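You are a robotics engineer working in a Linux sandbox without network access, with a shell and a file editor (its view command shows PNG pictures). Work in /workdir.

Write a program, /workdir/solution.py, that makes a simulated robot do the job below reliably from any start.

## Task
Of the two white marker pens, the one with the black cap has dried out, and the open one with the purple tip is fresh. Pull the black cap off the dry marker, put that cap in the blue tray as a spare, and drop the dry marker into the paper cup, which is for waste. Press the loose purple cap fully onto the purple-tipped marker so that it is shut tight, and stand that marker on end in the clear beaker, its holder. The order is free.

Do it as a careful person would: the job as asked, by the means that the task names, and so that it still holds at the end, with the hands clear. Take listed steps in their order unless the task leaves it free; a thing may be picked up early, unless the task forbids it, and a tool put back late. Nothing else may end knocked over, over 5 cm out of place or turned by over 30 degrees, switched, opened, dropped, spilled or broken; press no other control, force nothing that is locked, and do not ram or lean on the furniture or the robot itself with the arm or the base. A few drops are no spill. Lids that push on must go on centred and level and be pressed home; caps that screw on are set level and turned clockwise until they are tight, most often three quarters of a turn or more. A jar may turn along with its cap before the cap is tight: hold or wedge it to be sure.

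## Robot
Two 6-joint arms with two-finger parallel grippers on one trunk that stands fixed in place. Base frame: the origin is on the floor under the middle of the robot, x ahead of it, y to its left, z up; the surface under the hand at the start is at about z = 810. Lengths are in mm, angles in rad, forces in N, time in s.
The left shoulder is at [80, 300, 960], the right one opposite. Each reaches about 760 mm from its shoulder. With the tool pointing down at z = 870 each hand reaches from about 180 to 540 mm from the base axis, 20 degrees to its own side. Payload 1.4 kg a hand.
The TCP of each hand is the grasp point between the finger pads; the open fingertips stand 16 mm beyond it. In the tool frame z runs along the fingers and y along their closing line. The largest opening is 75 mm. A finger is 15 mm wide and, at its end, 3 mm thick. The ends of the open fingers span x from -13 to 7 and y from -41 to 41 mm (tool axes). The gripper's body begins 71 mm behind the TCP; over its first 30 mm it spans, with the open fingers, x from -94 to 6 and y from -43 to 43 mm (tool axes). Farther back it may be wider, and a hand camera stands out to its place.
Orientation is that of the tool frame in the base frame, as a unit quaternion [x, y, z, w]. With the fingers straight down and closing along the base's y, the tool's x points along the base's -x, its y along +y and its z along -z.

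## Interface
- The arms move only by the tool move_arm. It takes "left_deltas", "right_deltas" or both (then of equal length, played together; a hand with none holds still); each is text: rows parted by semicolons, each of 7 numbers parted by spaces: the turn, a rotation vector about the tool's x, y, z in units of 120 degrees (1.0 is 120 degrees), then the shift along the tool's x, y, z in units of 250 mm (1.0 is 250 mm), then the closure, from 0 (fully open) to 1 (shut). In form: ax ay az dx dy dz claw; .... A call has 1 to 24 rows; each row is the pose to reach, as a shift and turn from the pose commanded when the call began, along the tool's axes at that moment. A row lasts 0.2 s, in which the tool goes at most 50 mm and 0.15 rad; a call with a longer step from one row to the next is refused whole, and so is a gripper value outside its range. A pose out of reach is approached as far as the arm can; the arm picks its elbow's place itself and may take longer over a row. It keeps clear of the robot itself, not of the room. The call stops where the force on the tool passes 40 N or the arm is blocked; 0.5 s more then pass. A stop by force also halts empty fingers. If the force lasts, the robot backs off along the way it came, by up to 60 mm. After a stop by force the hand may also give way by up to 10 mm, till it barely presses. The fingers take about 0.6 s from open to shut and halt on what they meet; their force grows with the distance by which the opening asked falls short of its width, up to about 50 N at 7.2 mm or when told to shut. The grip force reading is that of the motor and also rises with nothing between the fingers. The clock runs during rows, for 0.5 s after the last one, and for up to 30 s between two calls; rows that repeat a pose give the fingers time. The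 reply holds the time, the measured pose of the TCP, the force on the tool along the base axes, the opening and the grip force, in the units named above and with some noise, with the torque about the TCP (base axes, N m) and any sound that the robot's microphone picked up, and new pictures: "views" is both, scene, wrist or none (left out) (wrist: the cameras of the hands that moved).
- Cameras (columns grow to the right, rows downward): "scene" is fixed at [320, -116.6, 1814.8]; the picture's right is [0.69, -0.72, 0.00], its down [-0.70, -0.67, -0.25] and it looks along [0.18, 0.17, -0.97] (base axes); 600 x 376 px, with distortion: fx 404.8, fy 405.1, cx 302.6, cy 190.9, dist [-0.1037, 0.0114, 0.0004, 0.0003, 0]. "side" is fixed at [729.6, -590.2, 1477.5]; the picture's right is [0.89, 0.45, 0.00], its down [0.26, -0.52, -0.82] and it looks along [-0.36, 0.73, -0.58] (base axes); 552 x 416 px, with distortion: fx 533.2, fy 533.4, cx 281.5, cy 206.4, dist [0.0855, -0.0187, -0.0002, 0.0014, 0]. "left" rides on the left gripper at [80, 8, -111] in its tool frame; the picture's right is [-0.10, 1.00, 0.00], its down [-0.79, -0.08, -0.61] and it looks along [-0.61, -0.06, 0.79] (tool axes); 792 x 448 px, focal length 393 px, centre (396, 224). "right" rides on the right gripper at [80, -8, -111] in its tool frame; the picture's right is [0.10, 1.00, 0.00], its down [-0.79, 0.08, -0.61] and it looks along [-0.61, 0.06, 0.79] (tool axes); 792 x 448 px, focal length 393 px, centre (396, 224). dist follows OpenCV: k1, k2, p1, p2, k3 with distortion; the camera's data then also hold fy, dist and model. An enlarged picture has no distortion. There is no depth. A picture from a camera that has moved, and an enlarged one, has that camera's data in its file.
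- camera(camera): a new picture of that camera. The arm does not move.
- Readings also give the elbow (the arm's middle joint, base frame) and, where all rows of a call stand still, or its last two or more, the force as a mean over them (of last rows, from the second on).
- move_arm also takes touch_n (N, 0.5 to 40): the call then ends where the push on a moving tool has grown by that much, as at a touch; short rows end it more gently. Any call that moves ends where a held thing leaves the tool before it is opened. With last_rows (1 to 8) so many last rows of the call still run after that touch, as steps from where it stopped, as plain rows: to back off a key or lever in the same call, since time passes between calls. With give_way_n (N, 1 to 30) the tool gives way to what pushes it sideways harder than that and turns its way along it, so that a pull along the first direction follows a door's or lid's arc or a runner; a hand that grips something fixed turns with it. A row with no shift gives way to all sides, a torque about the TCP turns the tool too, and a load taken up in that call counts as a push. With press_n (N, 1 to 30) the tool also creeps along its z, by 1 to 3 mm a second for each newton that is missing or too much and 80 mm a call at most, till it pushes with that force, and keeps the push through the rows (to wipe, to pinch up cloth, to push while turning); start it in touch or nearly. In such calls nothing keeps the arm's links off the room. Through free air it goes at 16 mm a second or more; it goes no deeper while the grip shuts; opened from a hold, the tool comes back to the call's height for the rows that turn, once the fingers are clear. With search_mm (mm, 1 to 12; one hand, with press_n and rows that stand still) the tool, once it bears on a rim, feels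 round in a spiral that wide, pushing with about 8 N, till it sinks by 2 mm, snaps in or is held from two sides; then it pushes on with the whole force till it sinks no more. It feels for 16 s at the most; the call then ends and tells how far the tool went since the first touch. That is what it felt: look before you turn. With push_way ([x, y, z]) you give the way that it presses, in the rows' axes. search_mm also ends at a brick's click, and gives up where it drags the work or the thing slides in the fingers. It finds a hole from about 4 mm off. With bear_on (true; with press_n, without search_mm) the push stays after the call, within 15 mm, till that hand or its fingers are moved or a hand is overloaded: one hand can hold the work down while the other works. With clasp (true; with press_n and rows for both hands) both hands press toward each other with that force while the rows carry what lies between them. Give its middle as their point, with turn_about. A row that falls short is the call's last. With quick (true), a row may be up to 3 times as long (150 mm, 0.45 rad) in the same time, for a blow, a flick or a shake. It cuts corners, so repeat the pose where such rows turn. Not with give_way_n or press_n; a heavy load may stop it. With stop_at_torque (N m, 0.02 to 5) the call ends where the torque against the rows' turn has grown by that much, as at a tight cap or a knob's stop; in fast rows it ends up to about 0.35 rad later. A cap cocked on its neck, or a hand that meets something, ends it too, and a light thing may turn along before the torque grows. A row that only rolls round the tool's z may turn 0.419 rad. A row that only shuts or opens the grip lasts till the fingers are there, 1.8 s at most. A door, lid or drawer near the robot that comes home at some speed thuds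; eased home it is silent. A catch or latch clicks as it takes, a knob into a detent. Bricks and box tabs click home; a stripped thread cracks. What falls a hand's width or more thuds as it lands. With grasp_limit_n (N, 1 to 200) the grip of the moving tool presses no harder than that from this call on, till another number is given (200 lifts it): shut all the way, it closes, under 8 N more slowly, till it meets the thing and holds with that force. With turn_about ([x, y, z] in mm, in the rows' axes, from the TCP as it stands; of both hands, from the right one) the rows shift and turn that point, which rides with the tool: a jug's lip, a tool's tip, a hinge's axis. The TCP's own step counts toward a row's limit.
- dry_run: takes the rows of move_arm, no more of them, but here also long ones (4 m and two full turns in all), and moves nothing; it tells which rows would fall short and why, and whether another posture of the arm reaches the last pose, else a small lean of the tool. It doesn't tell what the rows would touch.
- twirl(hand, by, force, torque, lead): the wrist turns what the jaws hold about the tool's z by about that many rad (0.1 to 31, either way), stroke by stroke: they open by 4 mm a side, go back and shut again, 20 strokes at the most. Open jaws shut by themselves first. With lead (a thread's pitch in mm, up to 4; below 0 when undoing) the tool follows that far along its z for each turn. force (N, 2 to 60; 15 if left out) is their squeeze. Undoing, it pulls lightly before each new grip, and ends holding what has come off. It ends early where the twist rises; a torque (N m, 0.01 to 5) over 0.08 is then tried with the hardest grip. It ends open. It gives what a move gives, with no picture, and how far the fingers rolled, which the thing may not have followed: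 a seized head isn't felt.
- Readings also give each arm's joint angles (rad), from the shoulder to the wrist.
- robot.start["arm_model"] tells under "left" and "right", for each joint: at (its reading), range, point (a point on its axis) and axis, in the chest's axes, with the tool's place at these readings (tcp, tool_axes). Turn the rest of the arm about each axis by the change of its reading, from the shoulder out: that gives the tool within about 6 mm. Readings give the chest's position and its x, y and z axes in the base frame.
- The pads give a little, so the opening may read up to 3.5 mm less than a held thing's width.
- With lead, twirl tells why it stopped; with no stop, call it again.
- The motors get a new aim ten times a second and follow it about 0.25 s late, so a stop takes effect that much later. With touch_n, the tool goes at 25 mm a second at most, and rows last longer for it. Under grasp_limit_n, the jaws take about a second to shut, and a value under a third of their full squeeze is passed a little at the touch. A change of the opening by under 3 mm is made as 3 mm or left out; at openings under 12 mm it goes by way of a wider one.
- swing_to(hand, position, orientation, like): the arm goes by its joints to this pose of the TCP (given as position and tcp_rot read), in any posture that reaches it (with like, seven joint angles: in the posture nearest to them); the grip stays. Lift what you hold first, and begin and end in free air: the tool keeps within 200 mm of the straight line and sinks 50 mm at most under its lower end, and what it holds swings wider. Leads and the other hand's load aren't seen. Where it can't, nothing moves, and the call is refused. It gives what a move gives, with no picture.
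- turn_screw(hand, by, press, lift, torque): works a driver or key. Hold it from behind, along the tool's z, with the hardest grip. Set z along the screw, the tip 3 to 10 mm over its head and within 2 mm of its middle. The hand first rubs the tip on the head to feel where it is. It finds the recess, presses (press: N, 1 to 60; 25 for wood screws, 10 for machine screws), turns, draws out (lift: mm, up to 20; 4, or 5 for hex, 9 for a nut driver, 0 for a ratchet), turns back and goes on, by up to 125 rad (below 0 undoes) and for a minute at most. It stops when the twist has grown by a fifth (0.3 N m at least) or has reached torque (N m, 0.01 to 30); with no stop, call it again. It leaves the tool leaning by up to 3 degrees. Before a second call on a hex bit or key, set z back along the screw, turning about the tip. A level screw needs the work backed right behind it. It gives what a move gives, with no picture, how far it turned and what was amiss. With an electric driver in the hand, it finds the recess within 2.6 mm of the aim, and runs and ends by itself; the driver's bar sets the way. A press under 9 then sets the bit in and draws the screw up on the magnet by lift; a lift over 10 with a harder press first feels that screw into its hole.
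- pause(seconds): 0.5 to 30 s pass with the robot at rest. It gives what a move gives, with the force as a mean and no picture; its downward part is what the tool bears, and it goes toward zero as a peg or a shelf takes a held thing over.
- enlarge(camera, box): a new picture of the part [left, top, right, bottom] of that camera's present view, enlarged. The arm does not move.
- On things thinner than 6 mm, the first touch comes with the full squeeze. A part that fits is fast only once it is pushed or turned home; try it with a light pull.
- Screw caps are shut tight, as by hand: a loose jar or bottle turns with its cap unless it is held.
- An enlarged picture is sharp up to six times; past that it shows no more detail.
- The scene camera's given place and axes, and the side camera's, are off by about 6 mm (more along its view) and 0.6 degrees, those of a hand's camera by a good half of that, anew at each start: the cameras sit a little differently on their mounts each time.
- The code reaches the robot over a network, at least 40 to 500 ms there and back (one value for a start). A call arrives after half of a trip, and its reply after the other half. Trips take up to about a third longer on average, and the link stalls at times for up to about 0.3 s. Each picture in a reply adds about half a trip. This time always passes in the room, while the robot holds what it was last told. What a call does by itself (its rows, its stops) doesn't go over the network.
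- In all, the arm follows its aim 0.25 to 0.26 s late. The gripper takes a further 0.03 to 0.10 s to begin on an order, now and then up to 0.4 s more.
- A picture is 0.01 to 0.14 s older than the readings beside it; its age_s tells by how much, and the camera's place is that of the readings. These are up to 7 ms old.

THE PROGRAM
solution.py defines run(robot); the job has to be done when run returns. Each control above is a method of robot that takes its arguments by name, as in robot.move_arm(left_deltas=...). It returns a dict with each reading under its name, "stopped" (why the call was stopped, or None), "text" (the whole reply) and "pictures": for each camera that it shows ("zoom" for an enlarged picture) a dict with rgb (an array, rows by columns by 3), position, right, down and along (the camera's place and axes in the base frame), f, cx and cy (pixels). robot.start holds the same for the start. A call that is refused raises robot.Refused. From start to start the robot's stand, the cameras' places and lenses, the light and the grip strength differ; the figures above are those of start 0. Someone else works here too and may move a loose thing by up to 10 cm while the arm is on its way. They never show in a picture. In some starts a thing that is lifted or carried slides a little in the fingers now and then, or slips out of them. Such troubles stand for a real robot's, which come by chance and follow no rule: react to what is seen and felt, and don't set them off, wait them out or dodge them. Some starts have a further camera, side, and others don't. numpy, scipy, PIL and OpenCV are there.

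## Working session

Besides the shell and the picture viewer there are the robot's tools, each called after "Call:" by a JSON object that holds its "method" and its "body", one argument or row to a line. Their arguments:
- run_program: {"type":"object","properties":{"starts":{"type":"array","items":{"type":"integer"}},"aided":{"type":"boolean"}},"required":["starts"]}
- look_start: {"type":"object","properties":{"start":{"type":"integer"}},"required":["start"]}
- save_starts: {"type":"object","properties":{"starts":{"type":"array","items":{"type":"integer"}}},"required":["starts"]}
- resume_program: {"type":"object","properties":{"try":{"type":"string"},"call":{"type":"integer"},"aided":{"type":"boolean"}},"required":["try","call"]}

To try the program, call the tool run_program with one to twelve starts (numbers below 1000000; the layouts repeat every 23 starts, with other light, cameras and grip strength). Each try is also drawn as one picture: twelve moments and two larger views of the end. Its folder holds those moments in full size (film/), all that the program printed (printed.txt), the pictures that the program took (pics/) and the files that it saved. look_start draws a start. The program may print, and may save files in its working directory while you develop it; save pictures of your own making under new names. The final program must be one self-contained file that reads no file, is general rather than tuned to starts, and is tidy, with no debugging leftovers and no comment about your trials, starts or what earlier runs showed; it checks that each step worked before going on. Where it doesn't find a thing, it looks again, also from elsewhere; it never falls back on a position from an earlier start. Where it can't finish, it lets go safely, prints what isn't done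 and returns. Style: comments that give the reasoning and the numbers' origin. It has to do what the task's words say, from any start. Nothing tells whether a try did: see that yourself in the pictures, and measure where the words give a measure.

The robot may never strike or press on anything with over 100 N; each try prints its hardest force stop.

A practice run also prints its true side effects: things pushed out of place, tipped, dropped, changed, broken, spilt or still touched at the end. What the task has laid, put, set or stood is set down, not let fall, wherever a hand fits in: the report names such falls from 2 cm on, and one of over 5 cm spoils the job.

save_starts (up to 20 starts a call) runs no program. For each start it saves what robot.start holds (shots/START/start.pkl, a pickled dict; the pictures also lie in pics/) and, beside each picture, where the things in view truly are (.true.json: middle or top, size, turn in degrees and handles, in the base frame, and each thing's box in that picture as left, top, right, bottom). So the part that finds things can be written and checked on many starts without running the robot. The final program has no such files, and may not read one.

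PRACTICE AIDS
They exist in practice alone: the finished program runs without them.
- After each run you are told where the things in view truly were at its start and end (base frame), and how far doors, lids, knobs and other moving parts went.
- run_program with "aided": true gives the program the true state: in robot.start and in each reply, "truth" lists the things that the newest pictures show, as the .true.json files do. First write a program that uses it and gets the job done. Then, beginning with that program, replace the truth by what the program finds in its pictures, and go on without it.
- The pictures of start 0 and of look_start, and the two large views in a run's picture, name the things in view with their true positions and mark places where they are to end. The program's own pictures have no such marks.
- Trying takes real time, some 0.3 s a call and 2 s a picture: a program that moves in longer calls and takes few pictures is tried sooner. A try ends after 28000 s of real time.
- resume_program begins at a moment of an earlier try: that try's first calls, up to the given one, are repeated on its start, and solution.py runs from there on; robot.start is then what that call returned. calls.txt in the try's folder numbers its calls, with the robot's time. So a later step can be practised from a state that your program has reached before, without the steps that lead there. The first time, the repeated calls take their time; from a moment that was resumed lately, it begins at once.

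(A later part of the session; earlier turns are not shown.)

```bash
cd /workdir && cat src/j_job.py
```

```text
# ---------------------------------------------------------------- the steps

class Hands:
    """The steps that the job is made of. Each checks its result and raises a Setback if that is wanting."""

    BY_CAP, BY_BARREL = [24], [-68, -55, -42]     # places along a marker's axis

    def __init__(self, robot):
        self.world = World()
        self.body = Body(robot, self.world)
        self.lookout = Lookout(self.body)
        self.middle = None                        # a place on the desk that both arms reach
        self.ready = set()                        # names of the things that only have to be taken home

    # ---- getting out of the way

    def rise(self, arm):
        """Go straight up, over the tallest thing if the wrist allows it."""
        for height in np.arange(975, arm.command[2, 3] + 10, -20):
            T = shifted(arm.command, (height - arm.command[2, 3]) * UP)
            if arm.chain.margin(T) > 0.03 and separation(self.body.solid(arm, T), self.body.solid(self.body.other(arm))) > 20:
                return self.body.glide({arm: T})
        return None

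    def park(self, arm):
        """Swing an arm out to its side, where it hides nothing on the desk from above."""
        out = heading(arm.side * deg(60))
        goal = pose(leaning(-out, deg(10)), np.r_[(arm.chain.foot + 240 * out)[:2], 975])
        if apart(arm.pose, goal)[0] > 40:
            self.body.travel(arm, goal, tolerance=40)

    def stand_by(self, arm, needed):
        """Leave the needed space to the other arm. What is held stays low and well over the desk, in case it slips out."""
        if not arm.held:
            return self.park(arm)
        if separation(self.body.solid(arm), needed) > 70:
            return None
        options = []
        for x, y, z, turn, lean in itertools.product((-25, 15, 55), (150, 200, 250, 300, 350), (890, 925, 960),
                                                     (-1, -0.5, 0, 0.5, 1), (10, 30, 50)):
            place = np.array([self.middle[0] + x, arm.side * y, z])
            T = pose(leaning(rot(turn * UP) @ (arm.chain.foot - place), deg(lean)), place)
            if arm.chain.margin(T) > 0.15:
                balls = self.body.solid(arm, T)
                room = self.world.clearance(balls)
                if room > 25:
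                    options.append((min(room, separation(balls, needed) - 30, 40) + (x - z) / 6 - 8 * apart(arm.pose, T)[1], T))
        if not options:
            raise Setback(f'no place for the {arm.name} arm to wait')
        return self.body.travel(arm, max(options, key=lambda option: option[0])[1], tolerance=8)

    def back_off(self, arm, distance, directions):
        """Go straight by the one of the directions that leaves most room."""
        def merit(direction):
            T = shifted(arm.command, distance * direction)
            return min(arm.chain.margin(T), 0.06) * 1000 + min(self.world.clearance(arm.balls(T)), 25)

        self.body.shift(arm, distance * max(map(unit, directions), key=merit), step=15)

    def let_go(self, arm, directions):
        self.body.release(arm)
        self.back_off(arm, 55, directions)

    # ---- single things

    def grasps_for(self, item, arm):
        """The grasps that suit what is to be done with a thing next, best first."""
        if item.name in self.ready:               # a marker by either end, so that the other reaches into the vessel
            return plan_grasps(self.body, item, [arm], [-76, 28 if item.capped else -20])
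        if item.capped:
            return plan_grasps(self.body, item, [arm], self.BY_CAP, fit_to_meet)
        return plan_grasps(self.body, item, [arm], self.BY_BARREL, fit_to_meet, ignore=['purple cap'])     # taken before it

    def pick(self, item, grasp):
        body, arm = self.body, grasp.arm
        above = shifted(grasp.pose(item), HOVER * UP)
        self.stand_by(body.other(arm), joined(arm.balls(above), arm.balls(grasp.pose(item))))
        arm.opening = grasp.opening
        body.travel(arm, above)
        self.lookout.survey(VESSELS)
        if not all(name in self.world.things for name in VESSELS) or grasp.room(self.world, item) < 3:
            raise Setback(f'something has been moved near the {item.name}')
        try:
            for height in (25, 0):
                item = self.lookout.sight(arm, item)
                goal = grasp.pose(item)
                body.reach({arm: shifted(goal, (height or 8 * (not item.standing)) * UP)}, tolerance=2)
            if not item.standing:
                body.lower(arm, 15)
                if arm.pose[2, 3] > goal[2, 3] + 9:
                    raise Setback(f'the fingers landed on the {item.name}')
            body.seize(arm, grasp.held(item))
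        except Setback:
            body.misses[grasp[:4]] += 1
            raise
        finally:
            self.world.things.pop(item.name)
            body.shift(arm, (above[2, 3] + 10 - arm.command[2, 3]) * UP, step=15)
        body.check_grips()

    def lay_down(self, arm, goal, height):
        """Lower the hand from over goal until the thing or a finger touches, and let go."""
        self.body.reach({arm: shifted(goal, 12 * UP)}, tolerance=4)
        self.body.lower(arm, 22)
        self.body.check_grips()
        self.body.release(arm)
        self.body.shift(arm, height * UP, step=15)

    def put_aside(self, arm):
        """Lay what a hand holds on a free part of the desk that both arms reach."""
        places = [self.middle + [x, y, 0] for y in (0, 40, -40, 80, -80, 130, -130) for x in (0, 40)]
        goals = plan_laying(self.body, arm, arm.held, places, DESK)
        other = self.body.other(arm)
        if not goals:
            if not (arm.held.barrel and arm.held.by_cap) or other.held:
                raise Setback(f'no place to lay the {arm.held.name}')
            self.take_barrel(arm, 1)              # held end on, it can't be laid flat
            return self.hand_over(arm, other)

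        def laid(T):
            item = arm.carried(T)
            axis = UP if item.standing else flat(item.rod.axis)
            return item.placed(Rod(np.r_[item.rod.point[:2], DESK + RADIUS * (not item.standing)], axis))

        # It should come to lie so that either hand has a few ways to take it again.
        goal = max(goals, key=lambda T: sum(len(self.grasps_for(laid(T), taker)[:4]) for taker in self.body.arms))
        item = laid(goal)
        self.stand_by(other, arm.balls(goal))
        self.body.travel(arm, shifted(goal, HOVER * UP))
        self.lay_down(arm, goal, HOVER + 10)
        self.world.things[item.name] = item
        return self.park(arm)

    def plan_delivery(self, arm, held):
        """The poses by which a hand brings a thing into its home, from over it to down in it, or None."""
        home = HOMES[held.name]
        if home != 'tray':
            return plan_insertion(self.body, arm, held, home)
        tray = self.world.things[home]
        towards = flat(arm.chain.foot - tray.centre)
        goals = plan_laying(self.body, arm, held, [tray.centre + d * towards for d in (0, 20, 40)], DESK + FLOORS[home], home)
        return [shifted(goals[0], 95 * UP), goals[0]] if goals else None

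    def locate_held(self, arm):
        """See in the hand's camera whether a marker has slid or turned between the pads."""
        item = arm.carried()
        near = item.rod.at((arm.pose[:3, 3] - item.rod.point) @ item.rod.axis) + 25 * far_end(arm.held).moved(arm.pose).axis
        fit = fit_rod(self.body.close_up(arm.name, near, 170), item.shape, item.rod, Doubt(18, None, 6, 0.15, 0.0), arm.balls(arm.pose))
        # One camera tells depth only roughly, so small differences are put down to that.
        seen = item.placed(fit.rod.moved(inverse(arm.pose)))
        if fit.quality > 0.6 and np.linalg.norm(far_end(seen).point - far_end(arm.held).point) > 12:
            arm.held = seen

    def confirm(self, arm, name):
        """Make sure that a vessel still stands where it did, drawing the hand aside if that hides it."""
        vessel = self.world.things[name]
        if self.lookout.hidden(vessel.marks()).mean() > 0.25:
            for T in (shifted(arm.pose, d * heading(a)) for d in (50, 90, 130, 170) for a in np.arange(8) * np.pi / 4):
                if (arm.chain.margin(T) > 0.1 and self.lookout.hidden(vessel.marks(), self.body.solid(arm, T)).mean() < 0.2
                        and self.world.clearance(self.body.solid(arm, T)) > 20):
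                    self.body.travel(arm, T, tolerance=20)
                    break
        seen = self.lookout.vessel_at('scene', name, vessel.centre)
        if seen is None:
            del self.world.things[name]
            raise Setback(f'the {name} is no longer where it was')
        self.world.things[name] = seen

    def deliver(self, arm, path):
        """Bring what a hand holds into its home, and let go of it there."""
        body, home = self.body, HOMES[arm.held.name]
        self.stand_by(body.other(arm), joined(arm.balls(path[0]), arm.balls(path[-1])))
        body.travel(arm, path[0])
        if home == 'tray':
            if not self.lookout.tray_unmoved():
                del self.world.things[home]
                raise Setback('the tray is no longer where it was')
            return self.lay_down(arm, path[-1], 100)
        self.locate_held(arm)
        self.confirm(arm, home)
        path = plan_insertion(body, arm, arm.held, home, path[0])
        if path is None:
            raise Setback(f'no way into the {home}')
        body.travel(arm, path[0])
        for first in range(1, len(path), 4):
            part = path[first:first + 4]
            body.play({arm: [body.corrected(arm, between(A, B, t)) for A, B in zip(path[first - 1:], part) for t in (0.5, 1)]})
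            body.settle({arm: part[-1]}, 4)
        body.lower(arm, 35 if home == 'beaker' else 6)
        body.check_grips()
        back = -arm.pose[:3, 2]
        return self.let_go(arm, [UP + back, UP, back])

    # ---- marker and cap together

    def hand_over(self, giver, keeper):
        """Leave a capped marker that both hands hold to one of them."""
        keeper.held = keeper.held._replace(barrel=True, capped=True)
        self.let_go(giver, [-giver.pose[:3, 2]])

    def untangle(self, coupling):
        """After a setback between the two hands: part them, and find out what each has got."""
        pen, cap = coupling.pen, coupling.cap
        if pen.held and cap.held:
            if not coupling.part():
                self.hand_over(pen, cap)
            return
        for arm in (pen, cap):
            if not arm.held:
                self.let_go(arm, [-arm.pose[:3, 2]])
        for arm, shape in ((pen, lambda colour: cap_shape(colour)), (cap, lambda colour: marker_shape(colour, True)[:1])):
            if arm.held and self.lookout.carries(arm, shape(arm.held.colour)):
                arm.held = arm.held._replace(barrel=True, capped=True)

    def bring_together(self, pen_arm, cap_arm):
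        """Hold an open marker and its cap on one line, some way apart."""
        poses = plan_meeting(self.body, pen_arm, pen_arm.held, cap_arm, cap_arm.held, self.middle, 1)
        if poses is None:
            self.put_aside(pen_arm)
            raise Setback('the hands have no place to meet')
        start = shifted(poses[pen_arm], -55 * cap_arm.carried(poses[cap_arm]).rod.axis)
        self.stand_by(cap_arm, self.body.solid(pen_arm, start))
        self.body.travel(pen_arm, start)
        self.body.travel(cap_arm, poses[cap_arm])
        return Coupling(self.body, pen_arm, cap_arm)

    def take_barrel(self, cap_arm, sense):
        """With the free hand, take the barrel of a marker that hangs by its cap."""
        body, pen_arm = self.body, self.body.other(cap_arm)
        whole = cap_arm.held
        cap = whole._replace(barrel=False)
        for slant in np.radians([60, 45, 75, 30]):
            axis = np.array([math.sin(slant), 0, math.cos(slant)])
            pen = whole._replace(rod=Rod([-3, 0, 2] + (BARREL - 18) * axis, axis), capped=False)
            if slant == deg(30) or self.plan_delivery(pen_arm, pen):
                poses = plan_meeting(body, pen_arm, pen, cap_arm, cap, self.middle, sense)
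                if poses:
                    break
        else:
            raise Setback('the hands have no place to meet')
        self.park(pen_arm)
        body.travel(cap_arm, poses[cap_arm])
        line, closing = cap_arm.carried().rod, poses[pen_arm][:3, 1]
        pen_arm.opening = 50
        body.travel(pen_arm, hand_for(pen.rod, line.shifted(-50 * line.axis), closing))
        barrel = [Part('white', -BARREL, -10, RADIUS, (-1,), ())]
        try:
            for distance in (25, 0):
                view = body.close_up(pen_arm.name, line.at(-55), 150)
                fit = fit_rod(view, barrel, line, Doubt(20, None, 6, 0.03, 0.11), body.blockers())
                if fit.quality < CLEAR:
                    raise Setback(f'the barrel of the {whole.name} is not where it should be')
                line = fit.rod
                body.reach({pen_arm: hand_for(pen.rod, line.shifted(-distance * line.axis), closing)}, tolerance=2)
            body.check_grips()
            body.seize(pen_arm, pen)
        except Setback:
            self.let_go(pen_arm, [-line.axis])
            raise
        cap_arm.held = cap
        return Coupling(body, pen_arm, cap_arm)

    def shut(self, coupling, joined_already):
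        """Put the cap on, press it home, and leave the marker to a hand that can take it to the beaker."""
        try:
            if joined_already:
                coupling.pen.believe(coupling.line)
            else:
                coupling.measure()
                if not any(coupling.enter(turn) for turn in np.arange(4) * 2.4):
                    raise Setback('the neck did not go into the cap')
            force = coupling.press()
            snapped = 'snap' in self.body.heard
            if not (snapped or force >= 25) or not coupling.holds():
                raise Setback('the purple cap did not go home')
            coupling.press(min(force, 25))        # in case the trial pull has eased it
        except Setback:
            self.untangle(coupling)
            raise
        self.ready.add('purple marker')
        whole = coupling.pen.held._replace(capped=True)
        if self.plan_delivery(coupling.cap, whole.placed(coupling.cap.held.rod)):
            self.hand_over(coupling.pen, coupling.cap)
        else:
            self.hand_over(coupling.cap, coupling.pen)

    def uncap(self, coupling):
        pen = coupling.pen.held
        coupling.pen.believe(coupling.line)       # the two arms' readings disagree by some mm
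        try:
            if not coupling.pull():
                raise Setback('the black cap did not come off')
        except Setback:
            self.untangle(coupling)
            raise
        coupling.pen.held = pen


# ---------------------------------------------------------------- what to do next

class Job(Hands):
    """Looks, takes the step that is due, and looks again, so that a setback only costs a round."""

    ROUNDS = 40                                   # nine are needed when all goes well
    PATIENCE = 8                                  # setbacks in a row after which the job is given up

    def __init__(self, robot):
        super().__init__(robot)
        self.done = set()                         # names of the things that have been seen in their homes
        self.lost = set()                         # of those that a whole search has not found
        self.streak = 0                           # setbacks since the last step that worked

    def holder(self, name):
        return next((arm for arm in self.body.arms if arm.held and arm.held.name == name), None)

    def known(self, name):
        return self.holder(name).held if self.holder(name) else self.world.things.get(name)

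    def wanted(self):
        """The things that should be found on the desk."""
        names = ['cup', 'beaker', 'tray', 'black marker', 'purple marker']
        for colour in ('black', 'purple'):
            marker = self.known(colour + ' marker')
            if marker and not marker.capped or colour + ' cap' in self.ready:
                names.append(colour + ' cap')
        return [name for name in names if name not in self.done and not self.holder(name)]

    def missing(self):
        return {name for name in self.wanted() if name not in self.world.things}

    def survey(self, camera='scene'):
        # Whether a loose cap is to be looked for depends on how its marker is found.
        for caps in (False, True):
            names = [name for name in self.wanted() if name.endswith('cap') == caps]
            if names:
                self.lookout.survey(names, camera)
        self.done |= {name for name in self.missing() if name in self.ready and self.lookout.occupied(HOMES[name])}

    def clear_view(self, arm):
        if not arm.held and arm.pose[0, 3] > 250:
            self.rise(arm)
        self.stand_by(arm, self.body.solid(arm))

    def peer(self, arm, turn):
        """Survey the desk with a hand's camera from high up."""
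        out = heading(arm.side * turn)
        self.body.travel(arm, pose(leaning(-out, deg(25)), np.r_[(arm.chain.foot + 330 * out)[:2], 1020]), 20)
        self.survey(arm.name)
        self.park(arm)

    def searches(self):
        """Ever wider searches, one for each item that is drawn: with the arms out of the way, then from elsewhere."""
        for loaded in (False, True):
            arms = [arm for arm in self.body.arms if bool(arm.held) == loaded]
            for arm in arms:
                self.attempt(self.clear_view, arm)
            yield arms and self.survey()
        if 'side' in self.body.cameras:
            yield self.survey('side')
        for arm, turn in itertools.product(self.body.arms, np.radians([0, -35, 25])):
            if not arm.held:
                yield self.attempt(self.peer, arm, turn)

    def look(self):
        """Bring the world up to date, and search for what is missing."""
        if self.missing() <= self.lost:
            self.survey()
        if self.missing() - self.lost:
            for _ in self.searches():
                if self.missing() <= self.lost:
                    break
        self.lost = self.missing()
        items = [thing.centre[0] for thing in self.world.things.values() if isinstance(thing, Item)]
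        if items:
            self.world.extend()
            if self.middle is None:
                self.middle = np.array([np.mean(items) - 10, 10, DESK])

    def calibrate(self):
        self.look()
        calibration = Calibration(self.body)
        for arm in self.body.arms:
            self.attempt(calibration.examine, arm)
            self.park(arm)
        self.world.things, self.world.bounds, self.middle, self.body.room = {}, None, None, 20.0

    def by_distance(self, name):
        return sorted(self.body.arms, key=lambda arm: np.linalg.norm(arm.chain.foot - self.world.things[name].centre))

    def relocate(self, item):
        """Move a thing that cannot be taken in a useful way to where it can."""
        grasps = plan_grasps(self.body, item, self.body.arms, self.BY_BARREL + [-80, -28, -12] + self.BY_CAP * item.capped, least=3)
        if not grasps:
            raise Setback(f'no way to take the {item.name}')
        self.pick(item, grasps[0])
        self.put_aside(grasps[0].arm)

    def take_home(self, name):
        """A thing that is ready: into its home with it."""
        arm = self.holder(name)
        if arm:
            path = self.plan_delivery(arm, arm.held)
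            if path is None:
                return self.put_aside(arm)        # for the other arm, or for a better grasp
            self.deliver(arm, path)
            return self.park(arm)
        item = self.world.things[name]
        for arm in self.by_distance(HOMES[name]):
            for grasp in self.grasps_for(item, arm):
                if self.plan_delivery(arm, grasp.held(item)):
                    return self.pick(item, grasp)
        return self.relocate(item)

    def by_its_cap(self, name):
        """The hand that holds a capped marker by its cap; if there is none yet, takes a step towards that."""
        arm = self.holder(name)
        if arm and fit_to_meet(arm.held):
            return arm
        if arm:
            return self.put_aside(arm)
        item = self.world.things[name]
        for arm in self.by_distance('tray' if item.colour == 'black' else 'beaker'):
            for grasp in self.grasps_for(item, arm):
                return self.pick(item, grasp)
        return self.relocate(item)

    def cap_fresh_marker(self):
        """Get the cap into one hand and the marker into the other, then join them."""
        things, stuck = self.world.things, []
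        for arm in self.body.arms:
            if arm.held and not fit_to_meet(arm.held):
                return self.put_aside(arm)
        if self.holder('purple cap') and self.holder('purple marker'):
            return self.shut(self.bring_together(self.holder('purple marker'), self.holder('purple cap')), False)
        for cap_arm in self.by_distance('beaker'):
            roles = {'purple cap': cap_arm, 'purple marker': self.body.other(cap_arm)}
            if all(self.holder(name) in (None, arm) for name, arm in roles.items()):
                plans = {name: self.grasps_for(things[name], arm) for name, arm in roles.items() if not self.holder(name)}
                if all(plans.values()):
                    name = next(iter(plans))
                    return self.pick(things[name], plans[name][0])
                stuck += [name for name in plans if not plans[name]]
        for arm in self.body.arms:
            if arm.held:
                return self.put_aside(arm)
        return self.relocate(things[stuck[self.body.random.integers(len(stuck))]])

    def secure_fresh_cap(self):
        """A cap that is on its marker, but is not known to be home, is pressed home."""
        arm = self.by_its_cap('purple marker')
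        if arm:
            self.shut(self.take_barrel(arm, 1), True)

    def uncap_dry_marker(self):
        arm = self.by_its_cap('black marker')
        if arm:
            self.uncap(self.take_barrel(arm, -1))

    def choices(self):
        """The steps that could be taken now, the most obvious first."""
        things, fresh, dry = self.world.things, self.known('purple marker'), self.known('black marker')
        if fresh and not fresh.capped:
            self.ready.discard('purple marker')
        if dry and not dry.capped or self.holder('black cap'):
            self.ready |= {'black marker', 'black cap'}
        held = [arm.held for arm in self.body.arms if arm.held]
        for item in held or [thing for thing in things.values() if isinstance(thing, Item)]:
            if item.name in self.ready and HOMES[item.name] in things:
                yield functools.partial(self.take_home, item.name)
        colours = {item.colour for item in held} or {'purple', 'black'}
        if fresh and 'purple' in colours and 'beaker' in things and 'purple marker' not in self.ready:
            if fresh.capped:
                yield self.secure_fresh_cap
            elif self.known('purple cap'):
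                yield self.cap_fresh_marker
        if dry and dry.capped and 'black' in colours and 'cup' in things and 'tray' in things:
            yield self.uncap_dry_marker
        for item in held:
            yield functools.partial(self.put_aside, self.holder(item.name))

    def recover(self):
        """After a setback: forget what has slipped out, and get clear of whatever a hand may touch."""
        for arm in self.body.arms:
            if arm.held and arm.gap < 11:
                arm.held = None
            if apart(arm.pose, arm.command)[0] > 15:
                self.body.resync(arm)
            if self.world.clearance(self.body.solid(arm)) < 10:
                self.rise(arm)
        for arm in self.body.arms:
            if arm.held and arm.held.barrel:
                self.locate_held(arm)

    def attempt(self, action, *arguments):
        try:
            action(*arguments)
        except Setback as setback:
            print('Setback:', setback)
            return False
        return True

    def advance(self):
        self.look()
        if self.done == set(HOMES):               # see that it all still holds, now that the hands are clear
            self.done.clear()
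            self.look()
        choices = list(self.choices())
        if choices:                               # a step that has failed twice in a row gives way to the next
            choices[self.streak // 2 % len(choices)]()
        elif self.done != set(HOMES):
            self.lost.clear()
            self.streak += 2                      # whole searches are not worth as many repeats
            raise Setback('not found: ' + ', '.join(self.missing()))

    def work(self):
        for arm in self.body.arms:
            self.attempt(self.rise, arm)
            self.attempt(self.park, arm)
        self.attempt(self.calibrate)
        for _ in range(self.ROUNDS):
            if self.done == set(HOMES) or self.streak >= self.PATIENCE:
                break
            self.streak = 0 if self.attempt(self.advance) else self.streak + 1
            if self.streak:
                self.attempt(self.recover)
        for arm in self.body.arms:
            if arm.held and not self.attempt(self.put_aside, arm):
                self.attempt(self.body.lower, arm, 200)
                self.attempt(self.let_go, arm, [UP])
            self.attempt(self.park, arm)
        for name, home in HOMES.items():
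            print(f'The {name} is in the {home}.' if name in self.done else f'NOT DONE: the {name} is not seen in the {home}.')


def run(robot):
    Job(robot).work()
```

```bash
cd /workdir && cat src/f_body.py src/fz_calibrate.py
```

```text
# ---------------------------------------------------------------- moving and looking

PLAY = 14.0                       # opening beyond a thing's width that frees it


class Body:
    """The robot's controls in terms of poses, with routes that keep clear of the world."""

    def __init__(self, robot, world):
        self.robot, self.world = robot, world
        self.left, self.right = self.arms = Arm('left', robot.start), Arm('right', robot.start)
        self.cameras = robot.start['pictures']
        self.gains = {camera: white_balance(pic['rgb']) for camera, pic in self.cameras.items()}
        self.overhead = self.cameras['scene']
        self.random = np.random.default_rng(0)
        self.heard = ''                           # the latest sound
        self.misses = Counter()                   # how often each kind of grasp has failed
        self.room = 50.0                          # kept while travelling: the arm's lag, and its error until calibrated

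    def other(self, arm):
        return self.right if arm is self.left else self.left

    def call(self, control, **arguments):
        try:
            reply = getattr(self.robot, control)(**arguments)
        except self.robot.Refused as refusal:
            raise Setback(f'{control} was refused: {refusal}') from refusal
        for arm in self.arms:
            arm.read(reply)
        self.heard = next((line for line in reply['text'].split('\n') if line.startswith('heard')), self.heard)
        return reply

    def resync(self, arm):
        """Rows count from the commanded pose, which a halt leaves uncertain; swing_to sets it outright."""
        arm.command, arm.aim = arm.pose, Aim(arm.reading, np.zeros(6))
        with contextlib.suppress(Setback):
            self.call('swing_to', hand=arm.name, position=arm.reading[:3, 3].tolist(), like=arm.readings,
                      orientation=Rotation.from_matrix(arm.reading[:3, :3]).as_quat().tolist())

    def camera_data(self, camera):
        if camera in ('left', 'right'):
            return getattr(self, camera).eye()
        return self.overhead if camera == 'scene' else self.cameras[camera]

    def developed(self, camera, pic):
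        """A picture with its colours balanced and its camera's place corrected."""
        return {**mounted(pic, camera_pose(self.camera_data(camera))), 'rgb': pic['rgb'] * self.gains[camera]}

    def picture(self, camera):
        return self.developed(camera, self.call('camera', camera=camera)['pictures'][camera])

    def enlarged(self, camera, centre, size):
        """An enlarged picture that holds a square of the given size round a place."""
        data = self.camera_data(camera)
        height, width = data['rgb'].shape[:2]
        right, down, _ = frame(centre - data['position'], data['right']).T
        u = project(data, [centre + (a * right + b * down) * size / 2 for a in (-1, 1) for b in (-1, 1)])
        half = max(np.ptp(u[:, 0]) / width, np.ptp(u[:, 1]) / height, 1 / 6) * np.array([width, height]) / 2
        low, high = np.maximum(u.mean(0) - half, 0), np.minimum(u.mean(0) + half, [width, height])
        if (high - low).min() < 20 or (centre - data['position']) @ data['along'] < 20:
            raise Setback(f'the {camera} camera does not see the place')
        return self.developed(camera, self.call('enlarge', camera=camera, box=[int(v) for v in (*low, *high)])['pictures']['zoom'])

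    def close_up(self, camera, centre, size):
        return View(self.enlarged(camera, centre, size), centre, size)

    def blockers(self):
        return joined(*(arm.balls(arm.pose) for arm in self.arms))

    def play(self, paths):
        """Lead one arm or both through equally long lists of poses."""
        for first in range(0, len(next(iter(paths.values()))), 24):
            parts = {arm: path[first:first + 24] for arm, path in paths.items()}
            aims = {arm: arm.aims(part) for arm, part in parts.items()}
            reply = self.call('move_arm', **{arm.name + '_deltas': arm.rows(aims[arm]) for arm in parts})
            for arm, part in parts.items():
                arm.command, arm.aim = part[-1], aims[arm][-1]
            if reply['stopped'] or 'out of reach' in reply['text']:
                for arm in parts:
                    self.resync(arm)
                if reply['stopped'] or any(apart(arm.pose, part[-1])[0] > 20 for arm, part in parts.items()):
                    self.check_grips()
                    raise Halted(f"a move ended early: {reply['stopped'] or 'out of reach'}")

    def glide(self, goals, step=25.0, rest=0):
        """Move the commands of one arm or both in straight lines, by step at most in each row."""
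        sizes = [apart(arm.command, goal) for arm, goal in goals.items()]
        count = int(max(max(distance / step, 250 * angle / step) for distance, angle in sizes)) + 1
        self.play({arm: [between(arm.command, goal, min((k + 1) / count, 1)) for k in range(count + rest)]
                   for arm, goal in goals.items()})

    def shift(self, arm, shift, step=25.0):
        self.glide({arm: shifted(arm.command, shift)}, step)

    def corrected(self, arm, goal, gain=1.0):
        """The command changed by the way from the measured pose to goal, so that it keeps its lead."""
        turn = rot(gain * rotvec(goal[:3, :3] @ arm.pose[:3, :3].T))
        return pose(turn @ arm.command[:3, :3], arm.command[:3, 3] + gain * (goal[:3, 3] - arm.pose[:3, 3]))

    def settle(self, goals, tolerance=1.5):
        """Take up sag and friction until the readings show the goals; only for hands that touch nothing."""
        for _ in range(6):
            off = {arm: self.corrected(arm, goal, 0.7) for arm, goal in goals.items()
                   if np.hypot(*np.multiply(apart(arm.pose, goal), (1, 50))) > tolerance}
            if not off:
                return
            if any(apart(command, goals[arm])[0] > 30 for arm, command in off.items()):
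                raise Setback('a hand is held back by something')
            self.glide(off, rest=1)

    def reach(self, goals, step=15.0, tolerance=1.5):
        """A short straight move to where the readings show the goals."""
        self.glide({arm: self.corrected(arm, goal) for arm, goal in goals.items()}, step)
        self.settle(goals, tolerance)

    def lower(self, arm, distance):
        """Go down by up to distance, till the hand stops following; the push is then about 3 N."""
        floor, stalled = arm.pose[2, 3] - distance, 0
        for _ in range(int(distance / 3) + 4):
            before = arm.pose[2, 3]
            if before < floor + 1 or stalled == 2:
                break
            self.glide({arm: shifted(arm.command, -3 * UP)}, rest=1)
            # Friction can hold the joints back for one step, but hardly for two.
            stalled = stalled + 1 if before - arm.pose[2, 3] < 1.5 else 0

    def grip(self, arm, opening):
        arm.opening = opening
        self.play({arm: [arm.command] * 3})

    def seize(self, arm, held):
        """Shut the fingers on a thing (tool frame), and open them again if their gap shows that they have missed it."""
        opening = arm.opening
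        self.grip(arm, 0)
        if not held.width - 5 < arm.gap < held.width + 3:         # the pads give by up to 3.5 mm
            self.grip(arm, opening)
            raise Setback(f'the fingers missed the {held.name}')
        arm.held = held

    def release(self, arm):
        self.grip(arm, max(arm.opening, (arm.held.width if arm.held else 2 * RADIUS) + PLAY))
        arm.held = None

    def check_grips(self):
        """Notice things that have slipped out: the fingers read 16 to 18 mm on a barrel or cap."""
        lost = [arm for arm in self.arms if arm.held and arm.gap < 11]
        names = ' and the '.join(arm.held.name for arm in lost)
        for arm in lost:
            arm.held = None
        if lost:
            raise Setback(f'the {names} slipped out of the fingers')

    def solid(self, arm, T=None, held=None):
        """Balls that cover an arm and what it holds."""
        T, held = arm.pose if T is None else T, held or arm.held
        if held:
            return joined(arm.balls(T, held.width), held.placed(held.rod.moved(T)).balls())
        return arm.balls(T, max(arm.gap, arm.opening))

    def route(self, arm, goal):
        """Poses that lead to goal by straight stretches in joint space, round whatever is in the way."""
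        chain, partner = arm.chain, self.solid(self.other(arm))
        start, end = arm.angles(arm.command), arm.angles(goal)

        def room(T):
            balls = self.solid(arm, T)
            return min(self.world.clearance(balls), separation(balls, partner))

        def length(a, b):
            # Rows stay well under their limits of 50 mm and 0.15 rad.
            distance, angle = apart(chain.tool_at(a), chain.tool_at(b))
            return max(distance / 28, angle / 0.09, np.abs(a - b).max() / 0.06)

        def stretch(a, b):
            return [chain.tool_at(q) for q in np.linspace(a, b, int(length(a, b)) + 2)[1:]]

        # Near its ends a route need not be roomier than they are.
        ends = [(T, room(T) - 2) for T in (arm.command, goal)]
        if room(goal) < 1:
            raise Setback(f'no room for the {arm.name} arm where it is wanted')

        def free(T):
            return room(T) >= min(self.room, *(least + 0.15 * apart(T, near)[0] for near, least in ends))

        def risk(corners):
            """How far a held thing gets towards the desk's edge or above the things, where a fall would be worse."""
            if not arm.held or self.world.bounds is None:
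                return 0.0
            x, _, z = np.transpose([arm.carried(chain.tool_at(q)).centre for a, b in zip(corners, corners[1:]) for q in np.linspace(a, b, 4)])
            return max(min(x[0], x[-1], self.world.bounds[0, 0] + 20) - x.min(), 0) + max(z.max() - max(z[0], z[-1]), 0) / 3

        tries = [[start, end]]
        for spread in np.geomspace(0.04, 0.5, 400):
            shares = np.sort(self.random.uniform(0, 1, self.random.integers(1, 3)))
            vias = [start + t * (end - start) + self.random.normal(0, spread, 6) - [0, spread / 2, 0, 0, 0, 0] for t in shares]
            if all(chain.slack(q) > 0.05 for q in vias):
                tries.append([start, *vias, end])
        for corners in sorted(tries, key=lambda c: sum(np.abs(a - b).sum() for a, b in zip(c, c[1:])) + risk(c) / 25):
            if all(free(chain.tool_at(q)) for q in corners[1:-1]):
                stretches = [stretch(a, b) for a, b in zip(corners, corners[1:])]
                if all(free(T) for poses in stretches for T in poses):
                    return [T for poses in stretches for T in poses + poses[-1:]]
        raise Setback(f'no free way for the {arm.name} arm')

    def travel(self, arm, goal, tolerance=3.0):
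        self.play({arm: self.route(arm, goal)})
        self.settle({arm: goal}, tolerance)
        self.check_grips()


# ---------------------------------------------------------------- calibration

def landmark(thing):
    """The point of a thing that pictures show most exactly: a marker's shoulder, the middle of a cap or a rim."""
    return thing.rod.point if isinstance(thing, Item) and thing.barrel else thing.centre


class Calibration:
    """Finds what the readings leave out: an offset in each joint, how the arms stand and how the cameras sit.

    Uncorrected, these put the two hands up to 40 mm out of agreement. The things on the desk serve as
    landmarks: only under the right corrections do views from above and from several postures of both
    arms agree on where they are.
    """

    # Usual errors, after the robot's description: of a fixed camera's place and axes (a hand camera's
    # are smaller), of the joints (degrees at the wrist), and of the fingertips at the start (some mm).
    SEAT = np.repeat([6.0, deg(0.6)], 3)
    JOINTS = np.radians([0.7, 0.7, 0.7, 2.5, 2.0, 2.5])
    TIPS = np.full(3, 3.0)
    NOISE = 1.5                                   # by which a ray misses anyway, from the play in the wrist
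    SEARCH = (60, 40, 25, 20, 20)                 # how far off the things may appear, in one view after the other

    def __init__(self, body):
        self.body = body
        self.things = [thing for thing in body.world.things.values() if not isinstance(thing, Tray)]
        self.places = np.reshape([landmark(thing) for thing in self.things], (-1, 3))
        self.overhead = camera_pose(body.overhead)
        self.given = {arm: (copy.copy(arm.chain), arm.mount) for arm in body.arms}
        # The unknowns, each as a multiple of its usual size; the landmarks' heights are known.
        self.sizes = np.r_[self.SEAT, np.tile(np.r_[self.SEAT / 3, self.JOINTS, self.TIPS], 2), np.full(2 * len(self.things), 30.0)]
        self.unknowns = np.zeros(len(self.sizes))
        self.views = []
        self.note(None, body.overhead, dict(enumerate(self.places)))

    def note(self, arm, pic, seen):
        """Keep the directions in which a camera (arm is None for the overhead one) has seen landmarks."""
        rays = apply(inverse(camera_pose(pic)), np.reshape(list(seen.values()), (-1, 3)))
        self.views.append((arm, arm and arm.reading, list(seen), rays / np.linalg.norm(rays, axis=1)[:, None]))

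    def unpack(self, unknowns):
        """The overhead camera's pose; by arm its offsets, its shift and its camera's mount; the landmarks' places."""
        def seated(C, error):
            return C @ pose(rot(error[3:6]), error[:3])

        overhead, *errors, shifts = np.split(unknowns * self.sizes, [6, 21, 36])
        arms = {}
        for (arm, (chain, mount)), error in zip(self.given.items(), errors):
            offsets, tips = error[6:12], error[12:]
            arms[arm] = offsets, tips - (chain.turned(arm.first, offsets) - arm.first)[:3, 3], seated(mount, error)
        return seated(self.overhead, overhead), arms, self.places + shifts.reshape(-1, 2) @ np.eye(2, 3)

    def misses(self, unknowns):
        """By how much each ray passes its landmark, as a multiple of the noise."""
        overhead, arms, places = self.unpack(unknowns)
        misses = []
        for arm, reading, indices, rays in self.views:
            C = overhead
            if arm:
                offsets, shift, mount = arms[arm]
                C = shifted(self.given[arm][0].turned(reading, offsets), shift) @ mount
            misses.append(np.cross(apply(inverse(C), places[indices]), rays))
        return np.vstack(misses) / self.NOISE

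    def solve(self):
        """Least squares that trust far misses less and less, since a thing may have been moved meanwhile."""
        identity = np.eye(len(self.unknowns))
        for scale in (20, 8, 4, 2, 2):
            misses = self.misses(self.unknowns)
            weights = 1 / np.sqrt(1 + np.sum(misses ** 2, 1, keepdims=True) / scale ** 2)
            slopes = np.array([((self.misses(self.unknowns + 1e-4 * e) - misses) * weights).ravel() / 1e-4 for e in identity])
            self.unknowns -= np.linalg.solve(slopes @ slopes.T + identity, slopes @ (misses * weights).ravel() + self.unknowns)
        overhead, arms, _ = self.unpack(self.unknowns)
        self.body.overhead = mounted(self.body.overhead, overhead)
        for arm, corrections in arms.items():
            arm.adjust(*corrections)

    def visible(self, arm, T):
        eye = arm.eye(T)
        return in_picture(eye, self.places, 50) & ~hidden_by(self.places, eye['position'], arm.balls(T), 20)

    def viewpoints(self, arm):
        """Hand poses from which most landmarks show, each with the information that it gives on the offsets."""
        random, middle, found = self.body.random, self.places.mean(0), []
        for _ in range(20000):
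            eye = middle + random.uniform([-250, -250, 160], [0, 250, 320])
            target = middle + random.uniform([-100, -150, -50], [100, 150, -50])
            T = pose(frame(target - eye, random.normal(size=3)), eye) @ inverse(arm.mount)
            if arm.chain.margin(T) > 0.15 and self.body.world.clearance(arm.balls(T)) > self.body.room + 5:
                points = self.places[self.visible(arm, T)]
                if len(points) > len(self.places) / 2:
                    moves = [np.cross(unit(p - eye), arm.chain.jacobian(arm.angles(T), p)[:3].T).T for p in points]
                    slopes = np.c_[np.vstack(moves) * self.JOINTS, np.vstack([np.cross(unit(p - eye), np.diag(self.TIPS)).T for p in points])]
                    found.append((T, slopes.T @ slopes))
            if len(found) == 150:
                break
        return found

    def locate(self, arm, pic, thing, search):
        """A thing as the hand's camera shows it, or None."""
        if not in_picture(pic, landmark(thing), 10):
            return None
        if isinstance(thing, Vessel):
            centre, clarity, _ = fit_rim(pic, thing.centre, thing.radius)
            return thing._replace(centre=centre) if clarity > 0.3 else None
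        view = View(pic, thing.centre, np.ptp(thing.span) + 2 * search + 20, 3.0)
        fit = fit_rod(view, thing.shape, thing.rod, Doubt(search, None, 15, 0.03, 0.11), arm.balls(arm.pose))
        return thing.placed(fit.rod) if fit.quality > CLEAR else None

    def observe(self, arm, search):
        """Note the landmarks that the hand's camera shows; tells whether there were any."""
        taken, count = self.body.picture(arm.name), 0
        # Markers and caps can be found from afar; after them the rims are near their expected places.
        for kind in (Item, Vessel):
            pic, seen = mounted(taken, camera_pose(arm.eye())), {}
            for k, shift in enumerate(self.unpack(self.unknowns)[2] - self.places):
                if isinstance(self.things[k], kind):
                    thing = self.locate(arm, pic, self.things[k].shifted(shift), search)
                    if thing and not hidden_by(landmark(thing)[None], pic['position'], arm.balls(arm.pose), 4)[0]:
                        seen[k] = landmark(thing)
            if not seen:
                break
            self.note(arm, pic, seen)
            self.solve()
            count += len(seen)
        return count > 1

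    def examine(self, arm):
        """Take an arm through the postures that add most to what is known of it."""
        options, known, search = self.viewpoints(arm), np.eye(9), list(self.SEARCH)
        for _ in range(min(2 * len(search), len(options))):
            T, information = options.pop(int(np.argmax([np.linalg.slogdet(known + added)[1] for _, added in options])))
            with contextlib.suppress(Setback):
                self.body.travel(arm, T, tolerance=30)
                if self.observe(arm, search[0]):
                    known += information
                    del search[0]
            if not search:
                return
        raise Setback(f'the {arm.name} camera found too few landmarks')
```

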